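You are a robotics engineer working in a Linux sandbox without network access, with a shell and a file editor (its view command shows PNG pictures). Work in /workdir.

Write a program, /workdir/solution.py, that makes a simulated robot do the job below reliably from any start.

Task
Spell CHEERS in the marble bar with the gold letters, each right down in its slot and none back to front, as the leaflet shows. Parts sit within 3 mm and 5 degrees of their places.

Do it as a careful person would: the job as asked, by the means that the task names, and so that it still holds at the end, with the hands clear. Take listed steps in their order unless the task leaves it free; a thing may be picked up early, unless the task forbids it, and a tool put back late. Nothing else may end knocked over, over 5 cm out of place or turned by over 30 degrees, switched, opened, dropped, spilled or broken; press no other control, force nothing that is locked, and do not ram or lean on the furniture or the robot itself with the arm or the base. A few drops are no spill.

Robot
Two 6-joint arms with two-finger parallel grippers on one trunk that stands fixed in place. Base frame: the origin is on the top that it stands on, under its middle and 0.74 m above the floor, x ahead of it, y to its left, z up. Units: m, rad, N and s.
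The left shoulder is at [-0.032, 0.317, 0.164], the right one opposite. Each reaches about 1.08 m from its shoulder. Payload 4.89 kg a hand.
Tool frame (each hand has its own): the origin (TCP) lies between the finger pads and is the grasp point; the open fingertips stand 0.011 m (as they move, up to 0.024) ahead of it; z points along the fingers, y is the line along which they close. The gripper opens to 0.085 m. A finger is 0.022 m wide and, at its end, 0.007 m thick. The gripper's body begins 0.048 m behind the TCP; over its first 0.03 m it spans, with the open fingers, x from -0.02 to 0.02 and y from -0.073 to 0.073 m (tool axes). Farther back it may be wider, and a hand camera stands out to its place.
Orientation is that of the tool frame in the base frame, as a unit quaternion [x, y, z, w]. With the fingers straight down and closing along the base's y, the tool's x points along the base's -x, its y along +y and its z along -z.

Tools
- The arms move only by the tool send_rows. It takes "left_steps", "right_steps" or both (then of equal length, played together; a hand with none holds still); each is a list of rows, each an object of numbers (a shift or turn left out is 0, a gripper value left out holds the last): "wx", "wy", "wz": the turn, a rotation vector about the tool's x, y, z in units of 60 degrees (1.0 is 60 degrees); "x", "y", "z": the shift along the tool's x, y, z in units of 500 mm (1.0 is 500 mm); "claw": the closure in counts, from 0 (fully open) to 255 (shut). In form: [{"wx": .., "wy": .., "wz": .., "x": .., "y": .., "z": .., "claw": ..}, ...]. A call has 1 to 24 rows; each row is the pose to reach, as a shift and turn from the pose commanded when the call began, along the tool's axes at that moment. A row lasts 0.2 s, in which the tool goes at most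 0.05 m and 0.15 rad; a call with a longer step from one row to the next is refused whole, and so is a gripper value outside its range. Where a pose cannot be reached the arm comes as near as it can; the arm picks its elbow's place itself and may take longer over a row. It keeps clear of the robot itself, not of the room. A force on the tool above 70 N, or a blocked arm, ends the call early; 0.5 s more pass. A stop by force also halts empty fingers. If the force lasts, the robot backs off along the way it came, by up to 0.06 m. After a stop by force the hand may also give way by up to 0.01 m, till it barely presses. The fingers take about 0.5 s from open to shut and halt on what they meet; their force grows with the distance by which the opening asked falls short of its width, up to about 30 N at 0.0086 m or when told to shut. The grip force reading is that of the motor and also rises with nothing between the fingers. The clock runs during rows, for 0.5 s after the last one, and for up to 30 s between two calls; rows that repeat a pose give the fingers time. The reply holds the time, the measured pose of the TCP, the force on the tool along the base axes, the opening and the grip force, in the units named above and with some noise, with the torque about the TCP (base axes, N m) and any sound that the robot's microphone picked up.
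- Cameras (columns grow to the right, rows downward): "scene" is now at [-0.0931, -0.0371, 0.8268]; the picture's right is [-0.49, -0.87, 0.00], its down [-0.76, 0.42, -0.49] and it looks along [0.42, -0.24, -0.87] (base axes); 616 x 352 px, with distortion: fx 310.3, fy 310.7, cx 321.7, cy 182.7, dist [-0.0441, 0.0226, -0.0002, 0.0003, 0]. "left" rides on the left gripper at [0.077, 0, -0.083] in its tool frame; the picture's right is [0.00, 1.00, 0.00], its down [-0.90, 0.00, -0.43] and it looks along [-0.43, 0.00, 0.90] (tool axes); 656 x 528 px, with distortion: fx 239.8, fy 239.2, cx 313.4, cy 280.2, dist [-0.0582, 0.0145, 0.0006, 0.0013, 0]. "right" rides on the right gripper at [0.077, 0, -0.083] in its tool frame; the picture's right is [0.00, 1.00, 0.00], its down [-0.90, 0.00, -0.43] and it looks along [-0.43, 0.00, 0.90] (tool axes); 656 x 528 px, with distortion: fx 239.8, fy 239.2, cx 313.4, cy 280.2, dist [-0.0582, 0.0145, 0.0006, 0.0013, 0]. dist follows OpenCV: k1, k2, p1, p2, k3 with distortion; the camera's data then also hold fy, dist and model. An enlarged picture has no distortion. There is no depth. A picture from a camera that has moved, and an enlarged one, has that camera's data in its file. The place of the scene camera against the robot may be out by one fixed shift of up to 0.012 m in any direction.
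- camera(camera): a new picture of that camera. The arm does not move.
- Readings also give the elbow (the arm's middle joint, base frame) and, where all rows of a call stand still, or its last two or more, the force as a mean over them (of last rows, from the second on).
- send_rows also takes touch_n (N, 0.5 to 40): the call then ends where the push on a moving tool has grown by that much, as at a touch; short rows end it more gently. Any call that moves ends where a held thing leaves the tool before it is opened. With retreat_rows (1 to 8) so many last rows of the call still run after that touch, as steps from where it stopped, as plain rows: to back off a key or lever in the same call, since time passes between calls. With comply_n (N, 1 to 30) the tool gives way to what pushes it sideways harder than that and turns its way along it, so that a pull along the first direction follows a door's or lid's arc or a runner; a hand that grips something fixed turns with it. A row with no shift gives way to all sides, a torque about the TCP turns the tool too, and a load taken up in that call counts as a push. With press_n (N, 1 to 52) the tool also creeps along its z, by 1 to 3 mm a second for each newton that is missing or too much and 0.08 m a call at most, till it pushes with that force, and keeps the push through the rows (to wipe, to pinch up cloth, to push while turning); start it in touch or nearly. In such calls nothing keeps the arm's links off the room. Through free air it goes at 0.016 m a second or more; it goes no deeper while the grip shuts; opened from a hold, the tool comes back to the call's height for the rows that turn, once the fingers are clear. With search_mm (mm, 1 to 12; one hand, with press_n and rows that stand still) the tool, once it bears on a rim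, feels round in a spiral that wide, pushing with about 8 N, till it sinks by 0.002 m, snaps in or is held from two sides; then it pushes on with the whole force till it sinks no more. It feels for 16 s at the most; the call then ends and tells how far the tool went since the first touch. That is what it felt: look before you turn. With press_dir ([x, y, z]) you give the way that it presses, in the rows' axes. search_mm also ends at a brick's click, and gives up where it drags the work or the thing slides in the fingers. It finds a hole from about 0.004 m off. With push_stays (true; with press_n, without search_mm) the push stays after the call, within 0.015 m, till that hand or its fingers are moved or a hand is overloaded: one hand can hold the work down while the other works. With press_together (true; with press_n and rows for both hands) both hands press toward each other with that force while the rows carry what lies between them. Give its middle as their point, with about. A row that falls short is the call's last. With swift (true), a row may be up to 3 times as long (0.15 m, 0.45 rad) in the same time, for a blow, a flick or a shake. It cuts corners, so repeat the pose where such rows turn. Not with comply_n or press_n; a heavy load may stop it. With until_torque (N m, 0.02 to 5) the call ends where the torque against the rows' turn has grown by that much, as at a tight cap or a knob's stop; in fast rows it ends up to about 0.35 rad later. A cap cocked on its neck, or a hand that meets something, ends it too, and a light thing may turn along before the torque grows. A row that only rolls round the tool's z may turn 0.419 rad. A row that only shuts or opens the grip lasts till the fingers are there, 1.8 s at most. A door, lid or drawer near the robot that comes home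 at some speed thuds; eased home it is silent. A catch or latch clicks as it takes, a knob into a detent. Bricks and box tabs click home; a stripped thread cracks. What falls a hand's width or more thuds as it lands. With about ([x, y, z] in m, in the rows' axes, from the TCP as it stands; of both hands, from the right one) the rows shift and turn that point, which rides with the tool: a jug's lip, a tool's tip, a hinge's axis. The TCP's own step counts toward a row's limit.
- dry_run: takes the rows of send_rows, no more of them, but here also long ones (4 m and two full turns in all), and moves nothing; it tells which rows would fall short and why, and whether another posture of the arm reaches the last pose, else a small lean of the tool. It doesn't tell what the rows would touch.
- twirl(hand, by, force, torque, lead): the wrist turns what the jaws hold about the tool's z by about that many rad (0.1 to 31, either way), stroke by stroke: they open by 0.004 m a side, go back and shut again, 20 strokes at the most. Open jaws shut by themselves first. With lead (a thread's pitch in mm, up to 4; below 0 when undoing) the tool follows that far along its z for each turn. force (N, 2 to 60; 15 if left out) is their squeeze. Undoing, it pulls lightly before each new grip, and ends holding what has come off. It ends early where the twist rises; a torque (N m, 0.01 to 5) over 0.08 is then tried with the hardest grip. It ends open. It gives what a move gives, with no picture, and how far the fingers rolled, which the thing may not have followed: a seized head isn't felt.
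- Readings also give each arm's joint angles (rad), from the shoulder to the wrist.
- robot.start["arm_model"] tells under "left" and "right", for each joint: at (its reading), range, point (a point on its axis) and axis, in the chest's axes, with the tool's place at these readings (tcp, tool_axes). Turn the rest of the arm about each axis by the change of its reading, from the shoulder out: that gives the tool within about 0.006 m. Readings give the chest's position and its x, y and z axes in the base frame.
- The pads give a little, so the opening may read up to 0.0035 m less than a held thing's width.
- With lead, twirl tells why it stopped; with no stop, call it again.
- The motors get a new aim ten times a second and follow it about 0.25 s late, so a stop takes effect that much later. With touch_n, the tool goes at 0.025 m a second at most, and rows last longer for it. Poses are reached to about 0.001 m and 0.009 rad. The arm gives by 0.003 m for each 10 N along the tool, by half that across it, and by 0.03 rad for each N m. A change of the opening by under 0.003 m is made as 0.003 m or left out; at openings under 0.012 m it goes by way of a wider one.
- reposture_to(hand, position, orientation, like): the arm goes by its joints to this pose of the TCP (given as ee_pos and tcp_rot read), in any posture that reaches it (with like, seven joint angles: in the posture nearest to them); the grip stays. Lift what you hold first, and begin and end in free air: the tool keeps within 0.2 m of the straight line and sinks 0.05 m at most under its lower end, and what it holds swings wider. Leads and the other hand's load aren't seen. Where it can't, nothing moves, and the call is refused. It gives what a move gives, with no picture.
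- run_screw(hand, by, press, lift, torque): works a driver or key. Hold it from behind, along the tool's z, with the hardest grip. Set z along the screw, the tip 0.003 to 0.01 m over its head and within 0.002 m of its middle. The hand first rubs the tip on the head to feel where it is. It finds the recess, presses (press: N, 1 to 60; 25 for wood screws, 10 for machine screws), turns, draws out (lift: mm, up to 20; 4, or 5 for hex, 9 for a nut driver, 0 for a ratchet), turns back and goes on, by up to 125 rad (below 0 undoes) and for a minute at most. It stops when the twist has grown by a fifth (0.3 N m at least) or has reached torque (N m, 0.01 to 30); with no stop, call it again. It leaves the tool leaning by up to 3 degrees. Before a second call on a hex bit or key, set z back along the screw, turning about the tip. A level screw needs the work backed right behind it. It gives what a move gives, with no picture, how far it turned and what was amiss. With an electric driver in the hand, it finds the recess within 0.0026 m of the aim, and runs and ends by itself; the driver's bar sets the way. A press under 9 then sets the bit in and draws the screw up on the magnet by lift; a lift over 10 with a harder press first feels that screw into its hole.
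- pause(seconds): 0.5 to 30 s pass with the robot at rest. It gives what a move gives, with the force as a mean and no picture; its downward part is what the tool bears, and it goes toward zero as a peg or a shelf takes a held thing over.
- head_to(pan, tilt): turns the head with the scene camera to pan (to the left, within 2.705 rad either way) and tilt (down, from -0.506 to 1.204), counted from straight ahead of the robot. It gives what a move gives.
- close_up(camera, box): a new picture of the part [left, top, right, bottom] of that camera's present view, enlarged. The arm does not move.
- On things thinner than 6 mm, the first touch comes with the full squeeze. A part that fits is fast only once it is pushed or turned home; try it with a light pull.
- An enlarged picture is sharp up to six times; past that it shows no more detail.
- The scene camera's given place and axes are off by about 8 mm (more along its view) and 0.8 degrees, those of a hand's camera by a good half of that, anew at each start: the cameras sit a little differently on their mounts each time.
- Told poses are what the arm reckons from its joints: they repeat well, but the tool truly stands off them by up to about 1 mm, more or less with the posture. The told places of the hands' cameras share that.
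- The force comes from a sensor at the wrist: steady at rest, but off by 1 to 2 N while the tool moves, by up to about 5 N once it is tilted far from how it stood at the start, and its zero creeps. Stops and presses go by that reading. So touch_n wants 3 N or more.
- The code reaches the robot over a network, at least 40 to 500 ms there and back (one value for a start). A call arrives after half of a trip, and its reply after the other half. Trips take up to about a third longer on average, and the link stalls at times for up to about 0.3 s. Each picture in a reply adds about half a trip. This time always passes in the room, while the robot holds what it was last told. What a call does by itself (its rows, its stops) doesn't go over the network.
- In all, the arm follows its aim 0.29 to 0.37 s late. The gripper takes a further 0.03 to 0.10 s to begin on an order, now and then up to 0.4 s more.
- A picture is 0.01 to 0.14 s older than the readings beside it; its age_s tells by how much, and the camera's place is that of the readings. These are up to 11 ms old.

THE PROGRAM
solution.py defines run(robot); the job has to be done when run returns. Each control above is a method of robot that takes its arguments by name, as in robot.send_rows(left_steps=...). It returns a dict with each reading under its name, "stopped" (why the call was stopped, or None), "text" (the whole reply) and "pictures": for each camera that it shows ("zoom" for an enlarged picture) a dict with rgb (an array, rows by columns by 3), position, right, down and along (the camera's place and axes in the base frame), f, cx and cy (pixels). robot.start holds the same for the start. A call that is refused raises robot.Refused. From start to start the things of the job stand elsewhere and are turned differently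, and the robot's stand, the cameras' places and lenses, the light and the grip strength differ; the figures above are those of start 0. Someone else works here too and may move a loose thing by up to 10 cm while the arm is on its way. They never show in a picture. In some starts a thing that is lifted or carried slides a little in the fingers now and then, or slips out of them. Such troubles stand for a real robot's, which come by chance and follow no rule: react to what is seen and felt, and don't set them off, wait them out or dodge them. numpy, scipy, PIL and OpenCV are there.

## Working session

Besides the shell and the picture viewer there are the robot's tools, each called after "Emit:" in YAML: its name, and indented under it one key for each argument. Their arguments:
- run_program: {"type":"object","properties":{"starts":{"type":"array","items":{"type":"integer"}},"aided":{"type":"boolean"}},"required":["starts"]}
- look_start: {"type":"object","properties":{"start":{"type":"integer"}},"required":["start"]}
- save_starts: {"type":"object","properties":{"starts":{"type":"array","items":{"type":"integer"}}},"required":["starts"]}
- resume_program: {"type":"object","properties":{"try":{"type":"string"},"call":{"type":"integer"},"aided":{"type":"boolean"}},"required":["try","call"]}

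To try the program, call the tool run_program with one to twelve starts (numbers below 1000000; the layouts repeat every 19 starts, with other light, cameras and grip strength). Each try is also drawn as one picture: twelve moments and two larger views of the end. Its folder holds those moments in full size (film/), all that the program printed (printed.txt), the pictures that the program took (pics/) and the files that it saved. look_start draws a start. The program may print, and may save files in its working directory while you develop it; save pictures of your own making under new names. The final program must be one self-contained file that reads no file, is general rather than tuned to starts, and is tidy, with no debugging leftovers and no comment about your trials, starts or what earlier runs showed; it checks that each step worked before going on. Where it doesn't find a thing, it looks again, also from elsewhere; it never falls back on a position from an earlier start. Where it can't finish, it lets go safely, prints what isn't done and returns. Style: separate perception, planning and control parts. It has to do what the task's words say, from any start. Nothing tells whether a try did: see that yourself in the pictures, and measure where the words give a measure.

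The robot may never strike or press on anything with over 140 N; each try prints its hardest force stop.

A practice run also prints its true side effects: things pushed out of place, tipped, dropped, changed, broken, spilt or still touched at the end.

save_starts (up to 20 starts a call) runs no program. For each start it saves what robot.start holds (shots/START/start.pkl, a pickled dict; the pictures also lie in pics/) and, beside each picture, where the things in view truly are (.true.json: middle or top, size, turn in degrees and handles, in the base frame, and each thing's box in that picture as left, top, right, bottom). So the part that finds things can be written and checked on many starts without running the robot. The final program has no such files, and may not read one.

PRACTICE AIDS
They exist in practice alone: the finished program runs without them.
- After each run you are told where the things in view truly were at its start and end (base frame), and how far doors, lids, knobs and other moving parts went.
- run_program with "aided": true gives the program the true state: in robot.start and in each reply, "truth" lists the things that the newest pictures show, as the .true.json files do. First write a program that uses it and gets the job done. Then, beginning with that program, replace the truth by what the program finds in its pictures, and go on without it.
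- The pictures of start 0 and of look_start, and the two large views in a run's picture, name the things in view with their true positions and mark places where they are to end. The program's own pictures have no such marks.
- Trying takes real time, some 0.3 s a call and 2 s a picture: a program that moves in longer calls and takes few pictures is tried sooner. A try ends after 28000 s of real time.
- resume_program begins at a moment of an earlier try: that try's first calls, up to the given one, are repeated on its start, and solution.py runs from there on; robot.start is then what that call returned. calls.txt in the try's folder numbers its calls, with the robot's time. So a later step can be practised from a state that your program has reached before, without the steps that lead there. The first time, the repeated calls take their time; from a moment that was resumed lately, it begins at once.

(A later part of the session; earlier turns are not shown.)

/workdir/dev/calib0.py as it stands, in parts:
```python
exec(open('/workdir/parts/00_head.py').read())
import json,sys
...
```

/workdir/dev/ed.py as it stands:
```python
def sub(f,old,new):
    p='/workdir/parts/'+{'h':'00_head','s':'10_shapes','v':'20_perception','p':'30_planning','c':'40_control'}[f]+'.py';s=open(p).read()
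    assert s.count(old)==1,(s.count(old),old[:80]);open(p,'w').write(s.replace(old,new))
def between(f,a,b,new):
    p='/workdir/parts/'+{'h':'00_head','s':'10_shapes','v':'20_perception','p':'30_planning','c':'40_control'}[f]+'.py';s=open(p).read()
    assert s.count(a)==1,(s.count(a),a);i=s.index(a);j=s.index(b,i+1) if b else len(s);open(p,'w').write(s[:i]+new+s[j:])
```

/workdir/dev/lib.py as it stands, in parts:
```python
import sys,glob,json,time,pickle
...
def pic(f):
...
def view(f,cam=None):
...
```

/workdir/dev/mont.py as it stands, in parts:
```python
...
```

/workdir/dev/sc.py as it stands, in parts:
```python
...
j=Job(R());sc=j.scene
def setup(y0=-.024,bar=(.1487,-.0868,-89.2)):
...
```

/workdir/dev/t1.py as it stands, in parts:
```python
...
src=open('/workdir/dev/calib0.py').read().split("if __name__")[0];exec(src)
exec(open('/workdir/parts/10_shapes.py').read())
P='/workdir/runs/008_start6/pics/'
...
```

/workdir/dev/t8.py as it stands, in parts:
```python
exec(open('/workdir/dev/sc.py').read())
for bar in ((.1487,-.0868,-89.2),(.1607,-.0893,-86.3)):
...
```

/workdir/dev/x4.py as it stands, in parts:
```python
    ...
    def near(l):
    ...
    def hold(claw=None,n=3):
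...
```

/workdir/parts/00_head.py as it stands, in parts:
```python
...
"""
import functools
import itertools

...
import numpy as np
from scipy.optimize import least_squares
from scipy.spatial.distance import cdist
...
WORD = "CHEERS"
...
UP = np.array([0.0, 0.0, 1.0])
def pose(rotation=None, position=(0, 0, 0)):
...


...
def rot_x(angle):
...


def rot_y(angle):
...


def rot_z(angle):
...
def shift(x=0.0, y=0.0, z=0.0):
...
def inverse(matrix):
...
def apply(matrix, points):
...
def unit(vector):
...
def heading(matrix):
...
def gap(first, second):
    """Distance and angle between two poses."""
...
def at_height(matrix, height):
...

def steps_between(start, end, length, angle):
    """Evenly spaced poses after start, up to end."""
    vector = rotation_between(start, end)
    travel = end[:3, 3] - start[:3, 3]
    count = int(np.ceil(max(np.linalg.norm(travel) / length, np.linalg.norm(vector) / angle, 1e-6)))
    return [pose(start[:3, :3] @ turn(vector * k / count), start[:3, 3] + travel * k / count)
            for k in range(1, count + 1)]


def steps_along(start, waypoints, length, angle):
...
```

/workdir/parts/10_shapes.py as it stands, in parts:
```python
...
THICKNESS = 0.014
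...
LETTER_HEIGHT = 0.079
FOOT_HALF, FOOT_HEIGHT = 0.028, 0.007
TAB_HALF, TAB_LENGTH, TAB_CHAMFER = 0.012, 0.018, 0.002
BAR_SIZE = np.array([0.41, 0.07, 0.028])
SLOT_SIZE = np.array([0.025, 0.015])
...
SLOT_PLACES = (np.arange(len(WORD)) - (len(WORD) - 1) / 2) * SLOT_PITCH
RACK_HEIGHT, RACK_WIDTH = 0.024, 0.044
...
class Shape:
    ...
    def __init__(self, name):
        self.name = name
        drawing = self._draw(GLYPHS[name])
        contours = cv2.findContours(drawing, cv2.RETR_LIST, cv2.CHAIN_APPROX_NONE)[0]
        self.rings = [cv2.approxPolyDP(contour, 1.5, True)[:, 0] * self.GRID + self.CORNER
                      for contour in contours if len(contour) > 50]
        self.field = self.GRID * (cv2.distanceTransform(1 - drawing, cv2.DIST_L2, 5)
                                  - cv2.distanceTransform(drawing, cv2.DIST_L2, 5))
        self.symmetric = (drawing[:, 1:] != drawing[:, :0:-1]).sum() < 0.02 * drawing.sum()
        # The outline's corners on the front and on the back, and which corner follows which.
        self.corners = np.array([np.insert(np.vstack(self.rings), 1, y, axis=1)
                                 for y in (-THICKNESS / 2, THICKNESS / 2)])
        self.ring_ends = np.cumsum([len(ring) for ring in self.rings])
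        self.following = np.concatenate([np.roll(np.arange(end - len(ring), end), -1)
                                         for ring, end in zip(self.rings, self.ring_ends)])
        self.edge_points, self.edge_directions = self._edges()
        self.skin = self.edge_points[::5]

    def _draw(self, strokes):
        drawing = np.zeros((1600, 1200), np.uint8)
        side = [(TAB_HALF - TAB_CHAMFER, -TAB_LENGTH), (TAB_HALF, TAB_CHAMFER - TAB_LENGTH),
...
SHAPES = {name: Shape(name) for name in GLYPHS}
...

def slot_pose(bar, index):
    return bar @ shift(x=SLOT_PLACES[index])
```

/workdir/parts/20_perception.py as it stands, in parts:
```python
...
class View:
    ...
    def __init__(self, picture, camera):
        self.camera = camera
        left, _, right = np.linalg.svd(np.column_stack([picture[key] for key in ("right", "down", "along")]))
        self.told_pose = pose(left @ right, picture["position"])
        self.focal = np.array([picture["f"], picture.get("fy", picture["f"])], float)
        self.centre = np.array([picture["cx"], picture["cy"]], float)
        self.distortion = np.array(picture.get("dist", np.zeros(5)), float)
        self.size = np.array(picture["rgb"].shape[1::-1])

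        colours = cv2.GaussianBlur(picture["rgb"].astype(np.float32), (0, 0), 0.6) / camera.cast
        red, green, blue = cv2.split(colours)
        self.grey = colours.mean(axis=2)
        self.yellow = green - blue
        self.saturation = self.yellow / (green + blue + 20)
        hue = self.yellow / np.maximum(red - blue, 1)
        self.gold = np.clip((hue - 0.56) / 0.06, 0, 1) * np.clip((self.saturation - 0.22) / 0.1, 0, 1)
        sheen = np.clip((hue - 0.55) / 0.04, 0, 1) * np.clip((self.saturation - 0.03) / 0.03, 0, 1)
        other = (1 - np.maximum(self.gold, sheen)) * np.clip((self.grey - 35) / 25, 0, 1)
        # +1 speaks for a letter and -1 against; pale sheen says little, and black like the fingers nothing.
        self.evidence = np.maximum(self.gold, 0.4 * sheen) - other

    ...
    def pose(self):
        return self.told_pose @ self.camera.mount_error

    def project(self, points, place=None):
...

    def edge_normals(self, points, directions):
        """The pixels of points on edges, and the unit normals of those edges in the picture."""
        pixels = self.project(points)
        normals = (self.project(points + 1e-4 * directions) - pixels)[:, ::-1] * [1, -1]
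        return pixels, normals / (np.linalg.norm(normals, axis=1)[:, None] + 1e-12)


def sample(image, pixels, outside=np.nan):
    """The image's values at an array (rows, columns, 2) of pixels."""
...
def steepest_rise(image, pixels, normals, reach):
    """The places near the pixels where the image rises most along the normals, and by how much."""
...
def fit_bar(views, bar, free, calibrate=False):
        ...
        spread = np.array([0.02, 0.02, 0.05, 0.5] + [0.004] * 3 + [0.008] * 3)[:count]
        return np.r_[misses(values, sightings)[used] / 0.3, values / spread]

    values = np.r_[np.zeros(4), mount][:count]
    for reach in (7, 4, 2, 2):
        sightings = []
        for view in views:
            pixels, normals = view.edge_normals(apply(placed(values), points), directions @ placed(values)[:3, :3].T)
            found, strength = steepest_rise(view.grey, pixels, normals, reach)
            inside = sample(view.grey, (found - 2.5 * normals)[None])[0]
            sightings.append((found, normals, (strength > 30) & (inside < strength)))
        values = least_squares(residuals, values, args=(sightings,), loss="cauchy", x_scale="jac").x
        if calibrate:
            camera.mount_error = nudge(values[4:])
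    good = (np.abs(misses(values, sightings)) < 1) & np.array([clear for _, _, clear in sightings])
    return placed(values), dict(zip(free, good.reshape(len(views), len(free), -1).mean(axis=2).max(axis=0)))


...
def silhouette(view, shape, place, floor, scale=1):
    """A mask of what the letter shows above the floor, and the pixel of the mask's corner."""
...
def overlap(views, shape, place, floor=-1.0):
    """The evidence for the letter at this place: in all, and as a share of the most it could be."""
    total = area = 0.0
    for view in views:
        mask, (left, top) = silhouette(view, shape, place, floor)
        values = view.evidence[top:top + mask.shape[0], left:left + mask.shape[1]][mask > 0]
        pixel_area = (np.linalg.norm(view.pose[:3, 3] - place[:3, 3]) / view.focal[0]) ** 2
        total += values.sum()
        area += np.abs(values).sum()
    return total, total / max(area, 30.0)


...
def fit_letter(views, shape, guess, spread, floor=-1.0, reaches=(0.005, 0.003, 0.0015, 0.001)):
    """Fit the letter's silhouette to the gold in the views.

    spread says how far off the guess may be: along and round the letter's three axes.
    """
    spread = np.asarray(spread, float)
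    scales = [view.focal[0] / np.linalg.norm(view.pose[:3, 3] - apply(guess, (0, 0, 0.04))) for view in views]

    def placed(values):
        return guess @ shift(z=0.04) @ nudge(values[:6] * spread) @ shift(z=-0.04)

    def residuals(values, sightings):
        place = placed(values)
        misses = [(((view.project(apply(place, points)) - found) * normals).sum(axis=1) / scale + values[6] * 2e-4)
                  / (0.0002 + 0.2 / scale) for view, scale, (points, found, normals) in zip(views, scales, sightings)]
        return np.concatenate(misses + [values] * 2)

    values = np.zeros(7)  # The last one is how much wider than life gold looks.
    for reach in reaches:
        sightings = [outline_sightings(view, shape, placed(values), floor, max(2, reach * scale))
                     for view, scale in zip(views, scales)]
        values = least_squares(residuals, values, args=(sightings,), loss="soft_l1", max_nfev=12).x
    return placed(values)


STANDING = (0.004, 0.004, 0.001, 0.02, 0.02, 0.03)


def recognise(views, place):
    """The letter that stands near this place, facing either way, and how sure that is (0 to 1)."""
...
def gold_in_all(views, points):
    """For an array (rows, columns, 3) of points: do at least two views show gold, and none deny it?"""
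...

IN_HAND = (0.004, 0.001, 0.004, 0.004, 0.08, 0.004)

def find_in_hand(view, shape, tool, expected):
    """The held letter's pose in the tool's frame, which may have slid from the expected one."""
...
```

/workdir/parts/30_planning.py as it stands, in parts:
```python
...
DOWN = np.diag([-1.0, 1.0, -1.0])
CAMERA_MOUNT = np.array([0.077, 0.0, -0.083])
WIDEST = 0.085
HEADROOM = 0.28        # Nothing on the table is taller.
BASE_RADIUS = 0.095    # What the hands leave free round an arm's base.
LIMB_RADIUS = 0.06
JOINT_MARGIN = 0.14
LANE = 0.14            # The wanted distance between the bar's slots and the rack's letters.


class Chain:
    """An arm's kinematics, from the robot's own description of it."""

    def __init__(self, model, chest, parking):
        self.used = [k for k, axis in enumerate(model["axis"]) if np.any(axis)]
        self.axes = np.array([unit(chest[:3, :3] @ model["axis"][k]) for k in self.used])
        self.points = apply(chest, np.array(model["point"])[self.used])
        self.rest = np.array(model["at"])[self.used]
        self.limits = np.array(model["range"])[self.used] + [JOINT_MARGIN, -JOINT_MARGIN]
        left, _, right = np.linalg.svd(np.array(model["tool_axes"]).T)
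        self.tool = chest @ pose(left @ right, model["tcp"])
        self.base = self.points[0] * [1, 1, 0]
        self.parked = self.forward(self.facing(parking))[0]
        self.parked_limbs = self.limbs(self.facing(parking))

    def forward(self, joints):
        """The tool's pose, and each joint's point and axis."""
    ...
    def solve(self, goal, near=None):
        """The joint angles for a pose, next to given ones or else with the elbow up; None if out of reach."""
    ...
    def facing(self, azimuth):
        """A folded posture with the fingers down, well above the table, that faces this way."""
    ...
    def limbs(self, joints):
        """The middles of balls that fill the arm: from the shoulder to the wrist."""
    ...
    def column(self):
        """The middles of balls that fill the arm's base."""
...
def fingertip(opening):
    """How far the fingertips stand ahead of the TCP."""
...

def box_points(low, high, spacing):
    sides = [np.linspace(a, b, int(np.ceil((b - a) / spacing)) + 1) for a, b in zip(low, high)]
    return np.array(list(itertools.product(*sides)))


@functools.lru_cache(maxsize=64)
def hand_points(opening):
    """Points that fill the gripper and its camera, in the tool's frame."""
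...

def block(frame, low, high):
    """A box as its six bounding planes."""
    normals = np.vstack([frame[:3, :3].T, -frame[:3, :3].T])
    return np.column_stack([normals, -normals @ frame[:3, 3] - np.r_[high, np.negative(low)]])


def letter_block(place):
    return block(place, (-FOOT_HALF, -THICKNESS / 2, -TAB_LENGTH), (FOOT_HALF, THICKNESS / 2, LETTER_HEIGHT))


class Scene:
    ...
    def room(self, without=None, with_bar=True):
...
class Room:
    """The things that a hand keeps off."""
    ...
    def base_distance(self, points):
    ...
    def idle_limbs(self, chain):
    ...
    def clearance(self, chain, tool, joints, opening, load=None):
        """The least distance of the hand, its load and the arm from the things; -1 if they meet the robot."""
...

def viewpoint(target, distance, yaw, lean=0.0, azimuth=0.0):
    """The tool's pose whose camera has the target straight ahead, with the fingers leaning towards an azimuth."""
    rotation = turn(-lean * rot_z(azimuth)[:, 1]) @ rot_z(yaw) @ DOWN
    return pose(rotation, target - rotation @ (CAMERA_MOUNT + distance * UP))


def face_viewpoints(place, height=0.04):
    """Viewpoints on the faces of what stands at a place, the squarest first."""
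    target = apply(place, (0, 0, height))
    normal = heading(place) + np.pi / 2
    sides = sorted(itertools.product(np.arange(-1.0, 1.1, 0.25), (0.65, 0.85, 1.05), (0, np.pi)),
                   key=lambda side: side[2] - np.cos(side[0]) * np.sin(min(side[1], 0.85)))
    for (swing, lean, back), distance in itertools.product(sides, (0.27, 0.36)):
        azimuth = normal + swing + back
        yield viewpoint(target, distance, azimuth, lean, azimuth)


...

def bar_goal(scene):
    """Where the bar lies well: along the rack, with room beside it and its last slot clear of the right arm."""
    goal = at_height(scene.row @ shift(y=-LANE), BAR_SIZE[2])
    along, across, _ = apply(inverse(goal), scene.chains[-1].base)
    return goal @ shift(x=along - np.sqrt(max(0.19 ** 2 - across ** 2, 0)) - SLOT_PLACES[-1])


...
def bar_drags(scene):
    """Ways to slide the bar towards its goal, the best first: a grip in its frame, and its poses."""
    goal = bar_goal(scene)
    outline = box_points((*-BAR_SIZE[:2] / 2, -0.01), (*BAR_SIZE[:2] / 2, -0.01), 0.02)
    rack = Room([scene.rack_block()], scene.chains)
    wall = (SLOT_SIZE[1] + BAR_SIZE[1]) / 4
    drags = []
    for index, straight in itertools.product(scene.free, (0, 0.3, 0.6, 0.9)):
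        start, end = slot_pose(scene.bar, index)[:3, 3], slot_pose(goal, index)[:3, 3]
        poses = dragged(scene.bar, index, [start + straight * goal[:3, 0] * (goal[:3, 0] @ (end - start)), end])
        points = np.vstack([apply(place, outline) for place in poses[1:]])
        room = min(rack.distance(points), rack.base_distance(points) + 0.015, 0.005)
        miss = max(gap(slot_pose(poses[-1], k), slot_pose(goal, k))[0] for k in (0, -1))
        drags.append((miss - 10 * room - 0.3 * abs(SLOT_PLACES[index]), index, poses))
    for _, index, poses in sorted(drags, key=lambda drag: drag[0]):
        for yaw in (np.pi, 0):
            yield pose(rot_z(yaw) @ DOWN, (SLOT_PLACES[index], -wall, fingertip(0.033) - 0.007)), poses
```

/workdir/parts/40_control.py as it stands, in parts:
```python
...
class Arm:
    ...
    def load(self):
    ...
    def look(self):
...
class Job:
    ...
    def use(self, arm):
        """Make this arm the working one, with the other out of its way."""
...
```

Emit:
run_program:
  starts: [6]
  aided: true

```text
start 6: the program ran to its end; ended at 114 s after 617 calls; force stops 0; side effects: none; picture: runs/015_start6/film.png
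truly, at the start (base frame, m): marble bar middle [0.177, -0.266, 0.014], turned -92.0 degrees; c-shaped letter middle [0.29, -0.48, 0.054], turned -90.0 degrees; h-shaped letter middle [0.29, -0.556, 0.055], turned -90.0 degrees; e-shaped letter middle [0.29, -0.024, 0.055], turned -90.0 degrees; e-shaped letter middle [0.29, -0.328, 0.055], turned 90.0 degrees; r-shaped letter middle [0.29, -0.176, 0.055], turned -90.0 degrees; s-shaped letter middle [0.29, -0.1, 0.054], turned 90.0 degrees; sign leaflet middle [0.526, -0.33, 0.133], turned -106.0 degrees; t-shaped letter middle [0.29, -0.252, 0.055], turned -90.0 degrees
truly, at the end (base frame, m): marble bar middle [0.177, -0.266, 0.014], turned -92.0 degrees; c-shaped letter middle [0.29, -0.48, 0.054], turned -90.0 degrees; h-shaped letter middle [0.29, -0.556, 0.055], turned -90.0 degrees; e-shaped letter middle [0.29, -0.024, 0.055], turned -90.0 degrees; e-shaped letter middle [0.29, -0.328, 0.055], turned 90.0 degrees; r-shaped letter middle [0.29, -0.176, 0.055], turned -90.0 degrees; s-shaped letter middle [0.29, -0.1, 0.054], turned 90.0 degrees; flute leaflet middle [0.539, 0.47, 0.133], turned -90.0 degrees; flute bowl middle [0.285, 0.274, 0.076], turned -90.0 degrees; flute bowl middle [0.24, 0.202, 0.076], turned -90.0 degrees
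```

```bash
cd /workdir && cat > dev/t9.py <<'EOF'
exec(open('/workdir/dev/sc.py').read())
import re,collections
D=pickle.load(open('runs/015_start6/probe.pkl','rb'))
cnt=collections.Counter(re.sub(r'[-\d.]+','N',t)[:330] for s,T,q,t in D)
for k,v in cnt.most_common(9): print(v,k)
setup();room=Room([],sc.chains)
for side,arm in zip(('left','right'),j.arms):
    rows=[]
    for s,T,q,t in D:
        if s!=side: continue
        bad=bool(re.search(r'fall short: row [\d, ]*4',t))
        ch=arm.chain;pts=apply(T,hand_points(.034));limbs=ch.limbs(q);idle=room.idle_limbs(ch)
        c=room.clearance(ch,T,q,.034)
        own=np.vstack([limbs[:10],ch.column()])
        rows.append((bad,c>0,room.base_distance(pts),cdist(pts,np.vstack([limbs[:10],idle])).min(),cdist(limbs,idle).min(),cdist(limbs[22:],own).min(),cdist(limbs,arm.partner.chain.column()).min(),q[2],q[4],np.hypot(*(T[:2,3]-[.06,-.42])),T[2,3],np.arccos(-T[2,2])))
    A=np.array(rows,float);print(side,'bad/modelok',[(b,m,int(((A[:,0]==b)&(A[:,1]==m)).sum())) for b in(0,1) for m in(0,1)])
    print('bad but model ok');print(A[(A[:,0]==1)&(A[:,1]==1)][:14,2:].round(3))
    print('good but model not');print(A[(A[:,0]==0)&(A[:,1]==0)][:14,2:].round(3))
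EOF
python3 dev/t9.py
```

```text
378 every row is in reach
41 right hand would fall short: row N (row N: the arm would meet the robot's body; short by N m and N rad; no clear posture reaches the last pose from here; it does with the tool turned by [N, N, N] rad about the base axes)
30 left hand would fall short: row N (row N: the arm would meet the robot's body; short by N m and N rad; no clear posture reaches the last pose from here; it does with the tool turned by [N, N, N] rad about the base axes)
27 left hand would fall short: row N (row N: the arm would meet the other arm; short by N m and N rad; no clear posture reaches the last pose from here; it does with the tool turned by [N, N, N] rad about the base axes)
23 left hand would fall short: row N, N (row N: the arm would meet the other arm; short by N m and N rad; no clear posture reaches the last pose from here)
21 right hand would fall short: row N, N (row N: the arm would meet the robot's body; short by N m and N rad; no clear posture reaches the last pose from here; it does with the tool turned by [N, N, N] rad about the base axes)
17 left hand would fall short: row N (row N: the arm would meet the other arm; short by N m and N rad; no clear posture reaches the last pose from here)
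12 left hand would fall short: row N (row N: the arm would meet the robot's body; short by N m and N rad; no clear posture reaches the last pose from here)
11 right hand would fall short: row N (row N: the arm would meet the robot's body; short by N m and N rad; no clear posture reaches the last pose from here)
left bad/modelok [(0, 0, 64), (0, 1, 105), (1, 0, 129), (1, 1, 2)]
bad but model ok
[[0.039 0.109 0.147 0.46  0.188 0.385 1.571 0.205 0.025 0.   ]
 [0.068 0.249 0.349 0.322 0.259 1.899 2.418 0.229 0.085 0.9  ]]
good but model not
[[-0.002  0.096  0.195  0.408  0.17   1.15   1.571  0.17   0.025  0.   ]
 [ 0.046  0.119  0.183  0.426  0.187  0.949  1.57   0.211  0.025  0.3  ]
 [ 0.072  0.219  0.288  0.361  0.243  1.581  1.681  0.252  0.025  0.3  ]
 [ 0.029  0.164  0.261  0.363  0.212  1.565  1.541  0.2    0.025  0.9  ]
 [ 0.021  0.155  0.267  0.37   0.232  1.51   1.07   0.15   0.025  0.6  ]
 [ 0.058  0.101  0.171  0.455  0.204  0.503  1.125  0.224  0.025  0.6  ]
 [ 0.008  0.119  0.172  0.407  0.15   1.163  1.711  0.181  0.025  0.3  ]
 [ 0.015  0.147  0.2    0.39   0.154  1.332  1.813  0.191  0.025  0.3  ]
 [-0.031  0.123  0.228  0.385  0.194  1.373  1.534  0.127  0.15   0.3  ]
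 [ 0.017  0.154  0.187  0.411  0.149  1.121  1.792  0.2    0.025  0.3  ]
 [-0.019  0.143  0.229  0.385  0.16   1.379  1.571  0.146  0.085  0.   ]
 [-0.006  0.152  0.247  0.359  0.164  1.599  1.862  0.176  0.025  0.3  ]
 [ 0.085  0.23   0.361  0.359  0.33   1.603  0.726  0.209  0.025  0.9  ]
 [-0.012  0.161  0.254  0.369  0.201  1.512  1.795  0.152  0.15   0.3  ]]
right bad/modelok [(0, 0, 65), (0, 1, 145), (1, 0, 76), (1, 1, 14)]
bad but model ok
[[0.046 0.078 0.525 0.157 0.684 2.705 1.571 0.221 0.085 0.   ]
 [0.007 0.071 0.301 0.171 0.465 2.661 1.79  0.178 0.15  0.3  ]
 [0.063 0.083 0.622 0.258 0.847 2.341 1.444 0.199 0.15  0.9  ]
 [0.021 0.084 0.447 0.208 0.645 2.51  1.489 0.182 0.15  0.3  ]
 [0.035 0.073 0.531 0.202 0.69  2.576 1.571 0.187 0.15  0.   ]
 [0.048 0.076 0.526 0.24  0.738 2.415 1.574 0.172 0.15  0.6  ]
 [0.012 0.07  0.359 0.193 0.514 2.581 1.571 0.176 0.15  0.   ]
 [0.029 0.065 0.376 0.195 0.528 2.58  1.571 0.178 0.15  0.   ]
 [0.064 0.077 0.524 0.238 0.735 2.42  1.507 0.184 0.15  0.6  ]
 [0.052 0.072 0.632 0.254 0.853 2.352 1.505 0.183 0.15  0.9  ]
 [0.022 0.073 0.521 0.201 0.669 2.574 1.647 0.15  0.085 0.6  ]
 [0.036 0.092 0.307 0.162 0.467 2.684 1.524 0.214 0.15  0.3  ]
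 [0.038 0.068 0.347 0.209 0.548 2.521 1.404 0.204 0.15  0.3  ]
 [0.022 0.069 0.405 0.192 0.547 2.581 1.571 0.174 0.15  0.   ]]
good but model not
[[0.045 0.169 0.381 0.234 0.532 2.46  2.011 0.174 0.025 0.9  ]
 [0.076 0.167 0.372 0.198 0.525 2.612 2.104 0.233 0.025 0.6  ]
 [0.067 0.155 0.646 0.22  0.801 2.534 1.774 0.194 0.025 0.6  ]
 [0.047 0.126 0.5   0.161 0.71  2.71  1.706 0.194 0.025 0.3  ]
 [0.073 0.194 0.527 0.252 0.686 2.372 1.96  0.202 0.025 0.9  ]
 [0.062 0.167 0.559 0.194 0.716 2.624 1.988 0.183 0.025 0.6  ]
 [0.13  0.188 0.529 0.213 0.687 2.568 1.609 0.256 0.025 0.3  ]
 [0.082 0.146 0.523 0.181 0.681 2.658 1.55  0.228 0.025 0.3  ]
 [0.05  0.091 0.464 0.16  0.618 2.711 1.515 0.214 0.025 0.3  ]
 [0.07  0.171 0.339 0.219 0.497 2.542 2.282 0.212 0.025 0.9  ]
 [0.074 0.139 0.523 0.223 0.682 2.521 1.738 0.2   0.025 0.6  ]
 [0.046 0.176 0.569 0.199 0.726 2.61  2.241 0.169 0.025 0.9  ]
 [0.09  0.212 0.526 0.219 0.685 2.543 2.33  0.232 0.025 0.9  ]
 [0.099 0.181 0.526 0.232 0.685 2.47  1.932 0.235 0.025 0.6  ]]
```

```bash
cd /workdir && cat > dev/t9.py <<'EOF'
exec(open('/workdir/dev/sc.py').read())
import re
D=pickle.load(open('runs/015_start6/probe.pkl','rb'))
setup();room=Room([],sc.chains,floor=-1)
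def best(f,bad):
    ts=np.unique(f.round(3));e=[(((f<t)&~bad).sum()+((f>=t)&bad).sum(),t,((f<t)&~bad).sum(),((f>=t)&bad).sum()) for t in ts];return min(e)
for side,arm in zip(('left','right'),j.arms):
    rows=[]
    for s,T,q,t in D:
        if s!=side: continue
        bad=bool(re.search(r'fall short: row [\d, ]*4',t))
        ch=arm.chain;pts=apply(T,hand_points(.034));limbs=ch.limbs(q);idle=room.idle_limbs(ch)
        R_=j.arms[1].chain
        up=limbs if side=='right' else idle
        rows.append((bad,room.clearance(ch,T,q,.034)>0,room.base_distance(pts),cdist(pts,up[:4]).min(),cdist(pts,up[4:13]).min(),cdist(limbs[25:],up[:4]).min(),cdist(limbs[25:],up[4:13]).min(),cdist(limbs[25:],R_.column()).min(),q[2],q[4],np.hypot(*(T[:2,3]-[.06,-.42])),T[2,3]))
    A=np.array(rows,float);bad=A[:,0]>0;print(side,[(b,m,int(((A[:,0]==b)&(A[:,1]==m)).sum())) for b in(0,1) for m in(0,1)])
    res=[]
    for t in itertools.product(np.arange(-.04,.011,.005),np.arange(.05,.11,.005),np.arange(.05,.11,.005),np.arange(.09,.17,.01)):
        p=(A[:,2]<t[0])|(A[:,3]<t[1])|(A[:,4]<t[2])|(np.minimum(A[:,5],A[:,6])<t[3])
        res.append(((p&~bad).sum()+1.5*(~p&bad).sum(),(p&~bad).sum(),(~p&bad).sum(),*np.round(t,3)))
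    print(*sorted(res)[:6],sep='\n')
    t=sorted(res)[0][3:];p=(A[:,2]<t[0])|(A[:,3]<t[1])|(A[:,4]<t[2])|(np.minimum(A[:,5],A[:,6])<t[3])
    print(A[p!=bad].round(3)[:16])
EOF
python3 dev/t9.py
```

```text
left [(0, 0, 27), (0, 1, 142), (1, 0, 123), (1, 1, 8)]
(np.float64(23.0), np.int64(8), np.int64(10), np.float64(-0.01), np.float64(0.05), np.float64(0.095), np.float64(0.14))
(np.float64(23.0), np.int64(8), np.int64(10), np.float64(-0.01), np.float64(0.055), np.float64(0.095), np.float64(0.14))
(np.float64(23.0), np.int64(8), np.int64(10), np.float64(-0.01), np.float64(0.06), np.float64(0.095), np.float64(0.14))
(np.float64(23.0), np.int64(8), np.int64(10), np.float64(-0.01), np.float64(0.065), np.float64(0.095), np.float64(0.14))
(np.float64(23.0), np.int64(8), np.int64(10), np.float64(-0.01), np.float64(0.07), np.float64(0.095), np.float64(0.14))
(np.float64(23.0), np.int64(11), np.int64(8), np.float64(-0.01), np.float64(0.05), np.float64(0.095), np.float64(0.15))
[[ 1.     0.    -0.008  0.103  0.128  0.16   0.192  0.105  1.254  2.21   0.211  0.085]
 [ 1.     0.    -0.008  0.155  0.209  0.221  0.254  0.152  1.464  1.571  0.152  0.025]
 [ 0.     0.    -0.031  0.123  0.141  0.255  0.233  0.194  1.373  1.534  0.127  0.15 ]
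 [ 0.     0.    -0.019  0.143  0.181  0.229  0.24   0.16   1.379  1.571  0.146  0.085]
 [ 0.     0.    -0.012  0.161  0.198  0.282  0.281  0.201  1.512  1.795  0.152  0.15 ]
 [ 1.     1.     0.015  0.121  0.142  0.182  0.215  0.157  1.208  1.656  0.215  0.025]
 [ 1.     1.     0.073  0.256  0.311  0.373  0.421  0.293  2.042  1.738  0.21   0.025]
 [ 0.     0.    -0.014  0.135  0.177  0.191  0.217  0.137  1.306  1.571  0.137  0.025]
 [ 0.     0.    -0.028  0.132  0.145  0.231  0.192  0.175  1.117  1.571  0.117  0.15 ]
 [ 0.     0.    -0.018  0.12   0.154  0.246  0.264  0.17   1.566  1.975  0.166  0.15 ]
 [ 1.     1.     0.091  0.283  0.338  0.404  0.456  0.315  2.091  2.083  0.221  0.025]
 [ 1.     0.    -0.004  0.129  0.172  0.239  0.263  0.211  1.387  1.013  0.123  0.025]
 [ 1.     0.    -0.002  0.197  0.251  0.145  0.197  0.057  0.99   2.005  0.224  0.025]
 [ 0.     0.    -0.021  0.141  0.188  0.237  0.26   0.181  1.41   1.345  0.169  0.025]
 [ 1.     1.     0.039  0.109  0.126  0.172  0.147  0.188  0.385  1.571  0.205  0.025]
 [ 1.     1.     0.068  0.249  0.298  0.349  0.396  0.259  1.899  2.418  0.229  0.085]]
right [(0, 0, 3), (0, 1, 207), (1, 0, 75), (1, 1, 15)]
(np.float64(13.0), np.int64(4), np.int64(6), np.float64(-0.0), np.float64(0.075), np.float64(0.09), np.float64(0.09))
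(np.float64(13.0), np.int64(4), np.int64(6), np.float64(-0.0), np.float64(0.075), np.float64(0.09), np.float64(0.1))
(np.float64(13.0), np.int64(4), np.int64(6), np.float64(-0.0), np.float64(0.075), np.float64(0.09), np.float64(0.11))
(np.float64(13.0), np.int64(4), np.int64(6), np.float64(-0.0), np.float64(0.075), np.float64(0.09), np.float64(0.12))
(np.float64(13.0), np.int64(4), np.int64(6), np.float64(-0.0), np.float64(0.075), np.float64(0.09), np.float64(0.13))
(np.float64(13.0), np.int64(4), np.int64(6), np.float64(-0.0), np.float64(0.075), np.float64(0.09), np.float64(0.14))
[[ 1.     1.     0.046  0.078  0.11   0.18   0.167  0.164  2.705  1.571  0.221  0.085]
 [ 1.     1.     0.063  0.083  0.111  0.261  0.259  0.291  2.341  1.444  0.199  0.15 ]
 [ 1.     1.     0.005  0.082  0.12   0.179  0.167  0.171  2.706  1.728  0.131  0.025]
 [ 1.     1.     0.048  0.076  0.104  0.24   0.243  0.264  2.415  1.574  0.172  0.15 ]
 [ 1.     1.     0.064  0.077  0.113  0.238  0.241  0.265  2.42   1.507  0.184  0.15 ]
 [ 0.     0.    -0.007  0.073  0.084  0.199  0.209  0.209  2.579  1.571  0.182  0.15 ]
 [ 0.     0.    -0.023  0.086  0.133  0.196  0.19   0.197  2.637  2.193  0.106  0.085]
 [ 1.     1.     0.036  0.092  0.127  0.183  0.175  0.17   2.684  1.524  0.214  0.15 ]
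 [ 0.     1.     0.024  0.077  0.089  0.206  0.21   0.211  2.575  1.571  0.19   0.15 ]
 [ 0.     0.    -0.012  0.089  0.128  0.193  0.194  0.197  2.626  1.921  0.118  0.085]]
```

```bash
cd /workdir && ls start0 start0/pics; python3 -c "
import json
d=json.load(open('shots/0/pics/000_scene.true.json'));print([k for k in d]);print({k:v for k,v in d.items() if k!='things'});print(d['things'][0])"
```

```text
start0:
pics

start0/pics:
000_left.json
000_left.png
000_right.json
000_right.png
000_scene.json
000_scene.png
['time_s', 'things']
{'time_s': 0.0}
{'name': 'marble bar', 'centre': [0.196, -0.313, 0.014], 'size': [0.41, 0.07, 0.028], 'yaw': -91.0, 'tilt': 0, 'foot_top_z': [0.0, 0.028], 'box': [291, 168, 402, 239]}
```

View /workdir/start0/pics/000_scene.png

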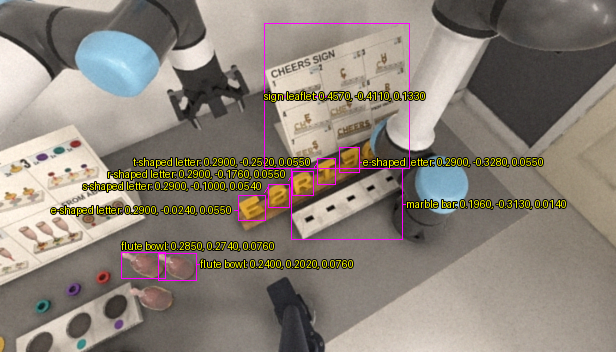

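```bash
cd /workdir && cp -r parts dev/parts_v1 && python3 - <<'EOF'
exec(open('dev/ed.py').read())
sub('h',"import functools\n","import collections\nimport functools\n")
sub('h',"from scipy.optimize import","from scipy import ndimage\nfrom scipy.optimize import")
sub('h','''def steps_between(''','''def box_points(low, high, spacing):
    sides = [np.linspace(a, b, int(np.ceil((b - a) / spacing)) + 1) for a, b in zip(low, high)]
    return np.stack(np.meshgrid(*sides, indexing="ij"), axis=-1).reshape(-1, 3)


def steps_between(''')
s=open('parts/00_head.py').read().rstrip('\n')+'\n';open('parts/00_head.py','w').write(s)
s=open('parts/10_shapes.py').read().lstrip('\n');open('parts/10_shapes.py','w').write('\n\n'+s)
sub('s','''        self.skin = self.edge_points[::5]
''','''        self.skin = self.edge_points[::5]
        core = box_points((-FOOT_HALF, 0, -TAB_LENGTH), (FOOT_HALF, 0, LETTER_HEIGHT), 0.005)
        self.core = core[self.distance(core) < -0.001]
''')
sub('s','''def slot_pose(''','''def floor_under(place):
    """The height below which a letter at rest is hidden: an upright one may have its tab in a socket."""
    return place[2, 3] if place[2, 2] > 0.9 else -1.0


def slot_pose(''')

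# ---- perception
sub('v','''        self.told_pose = pose(left @ right, picture["position"])
''','''        self.told_pose = pose(left @ right, picture["position"])
        self.correction = np.eye(4)
''')
sub('v','''        return self.told_pose @ self.camera.mount_error
''','''        return self.correction @ self.told_pose @ self.camera.mount_error

    def scale_at(self, point):
        """Pixels to the metre."""
        return self.focal[0] / np.linalg.norm(self.pose[:3, 3] - point)
''')
sub('v','''    def edge_normals(''','''    def blank_out(self, letters):
        """Let the gold of these letters say nothing about any other."""
        known = np.zeros(self.evidence.shape, np.uint8)
        for letter in letters:
            mask, (left, top) = silhouette(self, letter.shape, letter.pose, floor_under(letter.pose))
            known[top:top + mask.shape[0], left:left + mask.shape[1]] |= mask
        self.evidence[(cv2.dilate(known, np.ones((7, 7), np.uint8)) > 0) & (self.evidence > 0)] = 0
        return self

    def edge_normals(''')
sub('v','''            found, strength = steepest_rise(view.grey, pixels, normals, reach)
''','''            zoom = max(1, view.scale_at(bar[:3, 3]) / 1500)
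            found, strength = steepest_rise(view.grey, pixels, normals, reach * zoom)
''')
sub('v','''        pixel_area = (np.linalg.norm(view.pose[:3, 3] - place[:3, 3]) / view.focal[0]) ** 2
''','')
sub('v','''    scales = [view.focal[0] / np.linalg.norm(view.pose[:3, 3] - apply(guess, (0, 0, 0.04))) for view in views]''','''    scales = [view.scale_at(apply(guess, (0, 0, 0.04))) for view in views]''')
sub('v','''STANDING = (0.004, 0.004, 0.001, 0.02, 0.02, 0.03)
''','''STANDING = (0.004, 0.004, 0.001, 0.02, 0.02, 0.03)
LOOSE = (0.004, 0.004, 0.004, 0.1, 0.1, 0.1)
SEEN_EDGE_ON = (0.0007, 0.003, 0.0003, 0.005, 0.003, 0.01)
''')
between('v','IN_HAND = (',None,'''def find_in_hand(views, shape, tool, expected):
    """The held letter's pose in the tool's frame, which may have slid along the pads, and its share of evidence."""
    closing = np.abs(expected[1, :3])
    give = 1.0 if len(views) > 1 else 0.1
    spread = np.r_[0.004 * (1 - closing) + 0.001 * give * closing, 0.08 * closing + 0.004 * give]

    def fitted(start):
        place = fit_letter(views, shape, start, spread)
        return (*overlap(views, shape, place), place)

    slides = [tool @ pose(rot_y(angle), offset) @ expected for angle in np.radians(np.arange(-48, 49, 6))
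              for offset in box_points((-0.024, 0, -0.016), (0.024, 0, 0.04), 0.004)]
    best = np.argsort(-core_evidence(views, shape, np.array(slides)))[:40]
    starts = sorted((slides[k] for k in best), key=lambda start: -overlap(views, shape, start)[0])
    _, share, place = max(map(fitted, [tool @ expected] + starts[:2]), key=lambda fit: fit[0])
    return inverse(tool) @ place, share


def core_evidence(views, shape, places):
    """For an array of poses, the mean evidence at points inside the letter: a quick, rough overlap."""
    points = np.einsum("nij,kj->nki", places[:, :3, :3], shape.core) + places[:, None, :3, 3]
    return np.mean([sample(view.evidence, view.project(points), 0) for view in views], axis=(0, 2))


def gold_lumps(views, near):
    """The middles of the places round a point where the views agree on gold, the biggest first."""
    x, y, z = np.meshgrid(np.arange(-0.2, 0.2, 0.004) + near[0], np.arange(-0.3, 0.3, 0.004) + near[1],
                          np.arange(0.005, 0.13, 0.004), indexing="ij")
    points = np.stack([x, y, z], axis=-1)
    gold = gold_in_all(views, points.reshape(len(x), -1, 3)).reshape(x.shape)
    labels, count = ndimage.label(ndimage.binary_dilation(gold, iterations=2))
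    lumps = [points[gold & (labels == label)] for label in range(1, count + 1)]
    return [lump.mean(axis=0) for lump in sorted(lumps, key=len, reverse=True) if len(lump) > 80]


def find_loose(views, shape, middle):
    """The pose of a letter that lies, leans or stands anyhow with its middle near a point, and its share."""
    turns = Rotation.from_euler("xyz", list(itertools.product(range(0, 360, 18), range(-90, 91, 18), range(0, 360, 15))),
                                degrees=True).as_matrix()
    places = np.array([pose(rotation, middle - rotation @ shape.core.mean(axis=0)) for rotation in turns])
    for reach, kept in ((0, 1200), (0.008, 200), (0.004, 60), (0.002, 60)):
        moved = np.array([shift(*offset) @ places for offset in box_points((-reach,) * 3, (reach,) * 3, reach or 1)])
        scores = np.array([core_evidence(views, shape, batch) for batch in moved])
        order = np.argsort(-scores.max(axis=0))[:kept]
        places = moved[scores.argmax(axis=0)[order], order]
    starts = []
    for place in sorted(places, key=lambda place: -overlap(views, shape, place, floor_under(place))[0]):
        if len(starts) < 8 and all(gap(place, start)[1] > 0.45 for start in starts):
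            starts.append(place)
    fits = [fit_letter(views, shape, start, LOOSE, floor_under(start), (0.006, 0.004, 0.003, 0.002, 0.001))
            for start in starts]
    place = max(fits, key=lambda place: overlap(views, shape, place, floor_under(place))[0])
    return place, overlap(views, shape, place, floor_under(place))[1]
''')

# ---- planning
sub('p','''LANE = 0.14            # The wanted distance between the bar's slots and the rack's letters.
''','''LANE = 0.14            # The wanted distance between the bar's slots and the rack's letters.
APPROACH = 0.065       # How far short of a grip the hand stops to look.

Grip = collections.namedtuple("Grip", "pose width opening")  # The pose is the tool's, in the thing's frame.
''')
sub('p','''        self.parked = self.forward(self.facing(parking))[0]
        self.parked_limbs = self.limbs(self.facing(parking))
''','''        self.parked = Posture(self, self.facing(parking), self.forward(self.facing(parking))[0], WIDEST)
''')
between('p','def box_points(','@functools.lru_cache','')
sub('p','''def block(frame, low, high):''','''class Posture:
    """The space that an arm takes up: the middles of balls along its limbs, and points in its hand."""

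    def __init__(self, chain, joints, tool, opening):
        self.chain, self.tool = chain, tool
        self.limbs = chain.limbs(joints)
        self.hand = apply(tool, hand_points(round(opening, 3)))


def block(frame, low, high):''')
between('p','def letter_block(','def viewpoint(','''def letter_blocks(place):
    half = THICKNESS / 2
    return [block(place, (-FOOT_HALF, -half, 0), (FOOT_HALF, half, LETTER_HEIGHT)),
            block(place, (-TAB_HALF, -half, -TAB_LENGTH), (TAB_HALF, half, 0))]


def block_distance(blocks, points):
    """How near the points come to the blocks; below zero inside."""
    planes = np.reshape(blocks, (-1, 6, 4)).transpose(1, 0, 2)
    beyond = planes[..., :3] @ points.T + planes[..., 3:]
    return (np.linalg.norm(np.maximum(beyond, 0), axis=0) + np.minimum(beyond.max(axis=0), 0)).min(initial=1.0)


def base_distance(chains, points):
    return min(np.maximum(np.linalg.norm(points[:, :2] - chain.base[:2], axis=1) - BASE_RADIUS,
                          points[:, 2] - 0.26).min() for chain in chains)


class Scene:
    """What has been seen on the table."""

    def __init__(self, chains):
        self.chains = chains
        self.bar = None
        self.row, self.row_length = None, 0.0
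        self.letters = []
        self.spelt = {}  # The letters that sit in the bar, by their slots.

    @property
    def free(self):
        return [index for index in range(len(WORD)) if index not in self.spelt]

    def others(self, letter):
        return [other for other in self.letters if other is not letter]

    def move_bar(self, bar):
        for letter in self.spelt.values():
            letter.pose = bar @ inverse(self.bar) @ letter.pose
        self.bar = bar

    def rack_block(self):
        half = np.array([self.row_length / 2 + 0.02, RACK_WIDTH / 2])
        return block(self.row, (*-half, -1), (*half, 0))

    def bar_block(self):
        return block(self.bar, (*-BAR_SIZE[:2] / 2, -1), (*BAR_SIZE[:2] / 2, 0))

    def surroundings(self):
        """The hands go low only between the robot and the rack; the rest is taken to be in use."""
        far, top = 2.0, HEADROOM - RACK_HEIGHT
        behind = block(self.row, (-far, 0, -1), (far, far, top))
        behind[4] = block(self.row @ pose(rot_x(-0.34), (0, 0.04, 0)), (-far, 0, -far), (far, far, far))[4]
        end = self.row_length / 2 + 0.165
        return [behind, block(self.row, (-far, 0.35, -1), (far, far, far)),
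                block(self.row, (-far, -0.125, -1), (-end, far, 0.16 - RACK_HEIGHT))]

    def room(self, chain, other=None, without=None, with_bar=True):
        """The room for one arm, with the other in a given posture or else parked."""
        other = other or self.chains[1 - self.chains.index(chain)].parked
        if self.row is None:
            return Room(chain, other, [], floor=HEADROOM)
        blocks = self.surroundings() + [self.rack_block()]
        if not self.letters:
            half = np.array([self.row_length / 2, THICKNESS / 2])
            blocks.append(block(self.row, (*-half, 0), (*half, LETTER_HEIGHT)))
        if with_bar:
            blocks.append(self.bar_block())
        for letter in self.others(without):
            if with_bar or letter not in self.spelt.values():
                blocks += letter_blocks(letter.pose)
        return Room(chain, other, blocks)


class Room:
    """What one arm keeps off: blocks, a floor, its own body and the other arm."""

    def __init__(self, chain, other, blocks, floor=0.0):
        self.chain, self.other = chain, other
        self.blocks = np.array(blocks)
        self.floor = floor

    def clearance(self, tool, joints, opening, load=None):
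        """The least distance of the hand, its load and the arm from the things; -1 if they meet the robot."""
        own, other = Posture(self.chain, joints, tool, opening), self.other
        points = own.hand if load is None else np.vstack([own.hand, apply(tool, load)])
        if (base_distance((own.chain, other.chain), points) < -0.005
                or cdist(own.limbs, other.limbs).min() < 2 * LIMB_RADIUS + 0.01
                or cdist(own.hand[::3], np.vstack([own.limbs[:13], other.limbs])).min() < LIMB_RADIUS + 0.027
                or cdist(other.hand[::3], own.limbs).min() < LIMB_RADIUS + 0.027):
            return -1.0
        return min(block_distance(self.blocks, points), points[:, 2].min() - self.floor,
                   block_distance(self.blocks, own.limbs) - LIMB_RADIUS,
                   own.limbs[13:, 2].min() - LIMB_RADIUS - self.floor,
                   cdist(points[::3], other.hand[::3]).min() - 0.01)

    def in_sight(self, tool, points):
        """Whether the robot's body leaves the hand's camera a free view of these points."""
        body = np.vstack([self.chain.limbs(self.chain.solve(tool))[:25], self.other.limbs,
                          self.chain.column(), self.other.chain.column()])
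        lines = np.linspace(apply(tool, CAMERA_MOUNT)[None], points, 20).reshape(-1, 3)
        return cdist(lines, body).min() > LIMB_RADIUS + 0.012

    def allows(self, path, opening, margin, load=None, joints=None):
        """Whether the arm can follow a path of close poses and keep a margin all the way."""
        for tool in path:
            joints = self.chain.solve(tool, joints)
            if joints is None or self.clearance(tool, joints, opening, load) < margin:
                return False
        return True


def routes(room, start, joints, goal, opening, load=None, detours=(), margin=0.015):
    """Lists of waypoints to the goal that keep clear of the room: by the given detours, then ever higher."""
    chain = room.chain
    goal_joints = chain.solve(goal)
    if goal_joints is None:
        return
    margin = min(margin, room.clearance(goal, goal_joints, opening, load))
    if margin < 0:
        return
    at_start = room.clearance(start, joints, opening, load)
    heights = (0, *(max(start[2, 3], goal[2, 3]) + np.array([0, 0.03, 0.07, 0.13, 0.22])))
    overs = [[at_height(end, max(height, end[2, 3])) for end in (start, goal)] for height in heights]
    for ends, arced in [*itertools.product(detours, [False]), *itertools.product(overs[:4], [False]),
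                        *itertools.product(overs, [True]), *itertools.product(overs[4:], [False])]:
        first, last = chain.solve(ends[0], joints), chain.solve(ends[1], goal_joints)
        if first is None or last is None:
            continue
        # The joints say which way round the hand turns.
        shares = np.linspace(0, 1, 2 + int(np.abs(last - first).max() / 0.4))[1:-1]
        sweep = [chain.forward(first + share * (last - first))[0] for share in shares]
        if not arced:
            for tool, share in zip(sweep, shares):
                tool[:3, 3] = ends[0][:3, 3] + share * (ends[1][:3, 3] - ends[0][:3, 3])
        # A hand that starts close to something may stay that close only while it leaves.
        leaving, onward = steps_between(start, ends[0], 0.02, 0.15), [*sweep, ends[1], goal]
        if (room.allows(leaving, opening, min(margin, at_start) - 0.001, load, joints)
                and room.allows(steps_along(ends[0], onward, 0.02, 0.15), opening,
                                max(min(margin, at_start) - 0.001, min(margin, 0.004) - 0.001), load, first)):
            yield [ends[0], *onward]


def lanes(row, start, goal):
    """Detours that carry a letter low along the near side of the rack, instead of over its letters."""
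    for offset, rise in ((0.06, 0), (0.045, 0), (0.034, 0.02), (0.028, 0.02)):
        yield [at_height(shift(*-(apply(inverse(row), end[:3, 3])[1] + offset) * row[:3, 1]) @ end, start[2, 3] + rise)
               for end in (start, goal)]


''')
between('p','def face_viewpoints(','def bar_goal(','''def face_viewpoints(place, distances):
    """Viewpoints on the front of what stands at a place, the squarest first, and then on its back."""
    target = apply(place, (0, 0, 0.04))
    normal = heading(place) + np.pi / 2
    sides = sorted(itertools.product(np.arange(-1.0, 1.1, 0.25), (0.65, 0.85, 1.05), (0, np.pi)),
                   key=lambda side: side[2] - np.cos(side[0]) * np.sin(min(side[1], 0.85)))
    for (swing, lean, back), distance in itertools.product(sides, distances):
        azimuth = normal + swing + back
        yield viewpoint(target, distance, azimuth, lean, azimuth)


def viewpoints_round(target):
    """Sets of viewpoints that look down on a point from different sides."""
    for azimuth, lean in ((0, 0), (-np.pi / 2, 0.55), (np.pi / 2, 0.55), (np.pi, 0.4), (0, 0.4)):
        yield [viewpoint(target, distance, yaw, lean, azimuth + swing)
               for swing in (0, 0.5, -0.5) for distance in (0.3, 0.38) for yaw in (0, 1.5, -1.5, 3)]


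def face_grips(shape, leans=(0, 0.3, -0.3, 0.6, -0.6, 0.9, -0.9)):
    """Grips that pinch a letter's faces from its top, and leave its foot free."""
    pad = box_points((-0.011, 0, 0.034), (0.011, 0, 0.071), 0.002)
    x = max(np.linspace(-0.012, 0.012, 5),
            key=lambda x: (shape.distance(pad + (x, 0, 0)) < 0).mean() * (1 - abs(x) / 0.03))
    return [Grip(pose(rot_y(lean) @ rot_z(yaw) @ DOWN, (x, 0, 0.056)), THICKNESS, 0.036)
            for lean in leans for yaw in (np.pi, 0)]


def edge_grips(place):
    """Grips that pinch a lying letter across its tab or its foot, and leave the glyph free for the other hand."""
    side = -np.sign(place[2, 1]) or 1.0
    for half, lean in ((FOOT_HALF, 0), (TAB_HALF, 0), (FOOT_HALF, 0.3), (TAB_HALF, 0.3), (FOOT_HALF, -0.3),
                       (FOOT_HALF, 0.6), (TAB_HALF, -0.3), (TAB_HALF, 0.55), (FOOT_HALF, -0.5)):
        ahead = np.array([0, side * np.cos(lean), np.sin(lean)])
        depth = THICKNESS / 2 - 0.002 - 0.011 * abs(ahead[2])
        if half == FOOT_HALF:
            along = FOOT_HEIGHT / 2 + 0.004 * np.tan(lean)
        else:
            along = -0.003 - 0.011 / np.cos(lean) - max(0, -np.tan(lean)) * (depth + THICKNESS / 2)
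        for closing in np.outer((1, -1), (1, 0, 0)):
            tool = pose(np.column_stack([np.cross(closing, ahead), closing, ahead]), (0, side * depth, along))
            yield Grip(tool @ shift(z=-fingertip(2 * half)), 2 * half, 2 * half + 0.009)


def can_pinch(room, place, grip, margin=0.0015):
    """Whether the hand can come at this grip on a thing at a place, and lift it."""
    tool = place @ grip.pose
    path = [tool @ shift(z=-back) for back in (0, APPROACH / 2, APPROACH, 0)] + [shift(z=0.05) @ tool]
    return room.allows(path, grip.opening, margin)


def ways_to_take(scene, letter, slot):
    """An arm's chain and a grip to pick the letter up with: first those that also serve to put it in its slot."""
    chains = sorted(scene.chains, key=lambda chain: np.linalg.norm(chain.base - letter.middle))
    rooms = [scene.room(chain, without=letter) for chain in chains]
    for grip, room in itertools.product(face_grips(letter.shape), rooms):
        if can_pinch(room, letter.pose, grip) and can_pinch(room, slot, grip):
            yield room.chain, grip
    for margin, grip, room in itertools.product((0.0015, -0.002), edge_grips(letter.pose), rooms):
        if can_pinch(room, letter.pose, grip, margin):
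            yield room.chain, grip


def meetings(scene, giver, taker, letter, hold, slot):
    """Where one hand can hold a letter out to the other: the letter's pose, and the taking hand's grip."""
    giving_room = scene.room(giver, without=letter)
    for grip in face_grips(letter.shape):
        if not can_pinch(scene.room(taker, without=letter), slot, grip):
            continue
        # The hands come in like the arms of a V.
        down, across = unit(grip.pose[:3, 2] + hold[2, :3]), unit(grip.pose[:3, 2] - hold[2, :3])
        for swing, rise, along in itertools.product((0, 0.5, -0.5), (0.19, 0.24), (-0.12, 0.0, -0.22)):
            towards = rot_z(swing) @ unit(giver.base - taker.base)
            rotation = (np.column_stack([towards, np.cross(-UP, towards), -UP])
                        @ np.array([across, np.cross(down, across), down]))
            middle = (giver.base + taker.base) / 2 + along * unit(scene.chains[0].base - scene.chains[1].base)
            middle += rise * UP - (apply(inverse(scene.row), middle)[1] + 0.06) * scene.row[:3, 1]
            place = pose(rotation, middle) @ shift(z=-0.03)
            tool = place @ inverse(hold)
            if giving_room.allows([tool, tool @ shift(z=-APPROACH)], 0.06, 0.015):
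                posture = Posture(giver, giver.solve(tool), tool, 0.06)
                if can_pinch(scene.room(taker, posture, letter), place, grip, 0.004):
                    yield place, grip


''')
sub('p','''    rack = Room([scene.rack_block()], scene.chains)
    wall = (SLOT_SIZE[1] + BAR_SIZE[1]) / 4
''','''    wall = (BAR_SIZE[1] - SLOT_SIZE[1]) / 2
''')
sub('p','''min(rack.distance(points), rack.base_distance(points) + 0.015, 0.005)''','''min(block_distance([scene.rack_block()], points), base_distance(scene.chains, points) + 0.015, 0.005)''')
sub('p','''            yield pose(rot_z(yaw) @ DOWN, (SLOT_PLACES[index], -wall, fingertip(0.033) - 0.007)), poses''',
'''            tool = pose(rot_z(yaw) @ DOWN, (SLOT_PLACES[index], (wall - BAR_SIZE[1]) / 2, fingertip(wall) - 0.0075))
            yield index, Grip(tool, wall, wall + 0.005), poses''')
sub('p','''the best first: a grip in its frame, and its poses."""''','''the best first: a slot, a grip on its wall, and the bar's poses."""''')
EOF
python3 -c "
exec(open('dev/lib.py').read().replace('sorted(glob.glob(\'/workdir/parts/*.py\'))','sorted(glob.glob(\'/workdir/parts/*.py\'))[:4]'))
print(fingertip(.033)-.007,fingertip(.0275)-.0075,[len(s.core) for s in SHAPES.values()],len(hand_points(.036)))"
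```

```text
0.015777422222222223 0.01579222222222222 [83, 100, 111, 110, 98, 100, 87] 772
```

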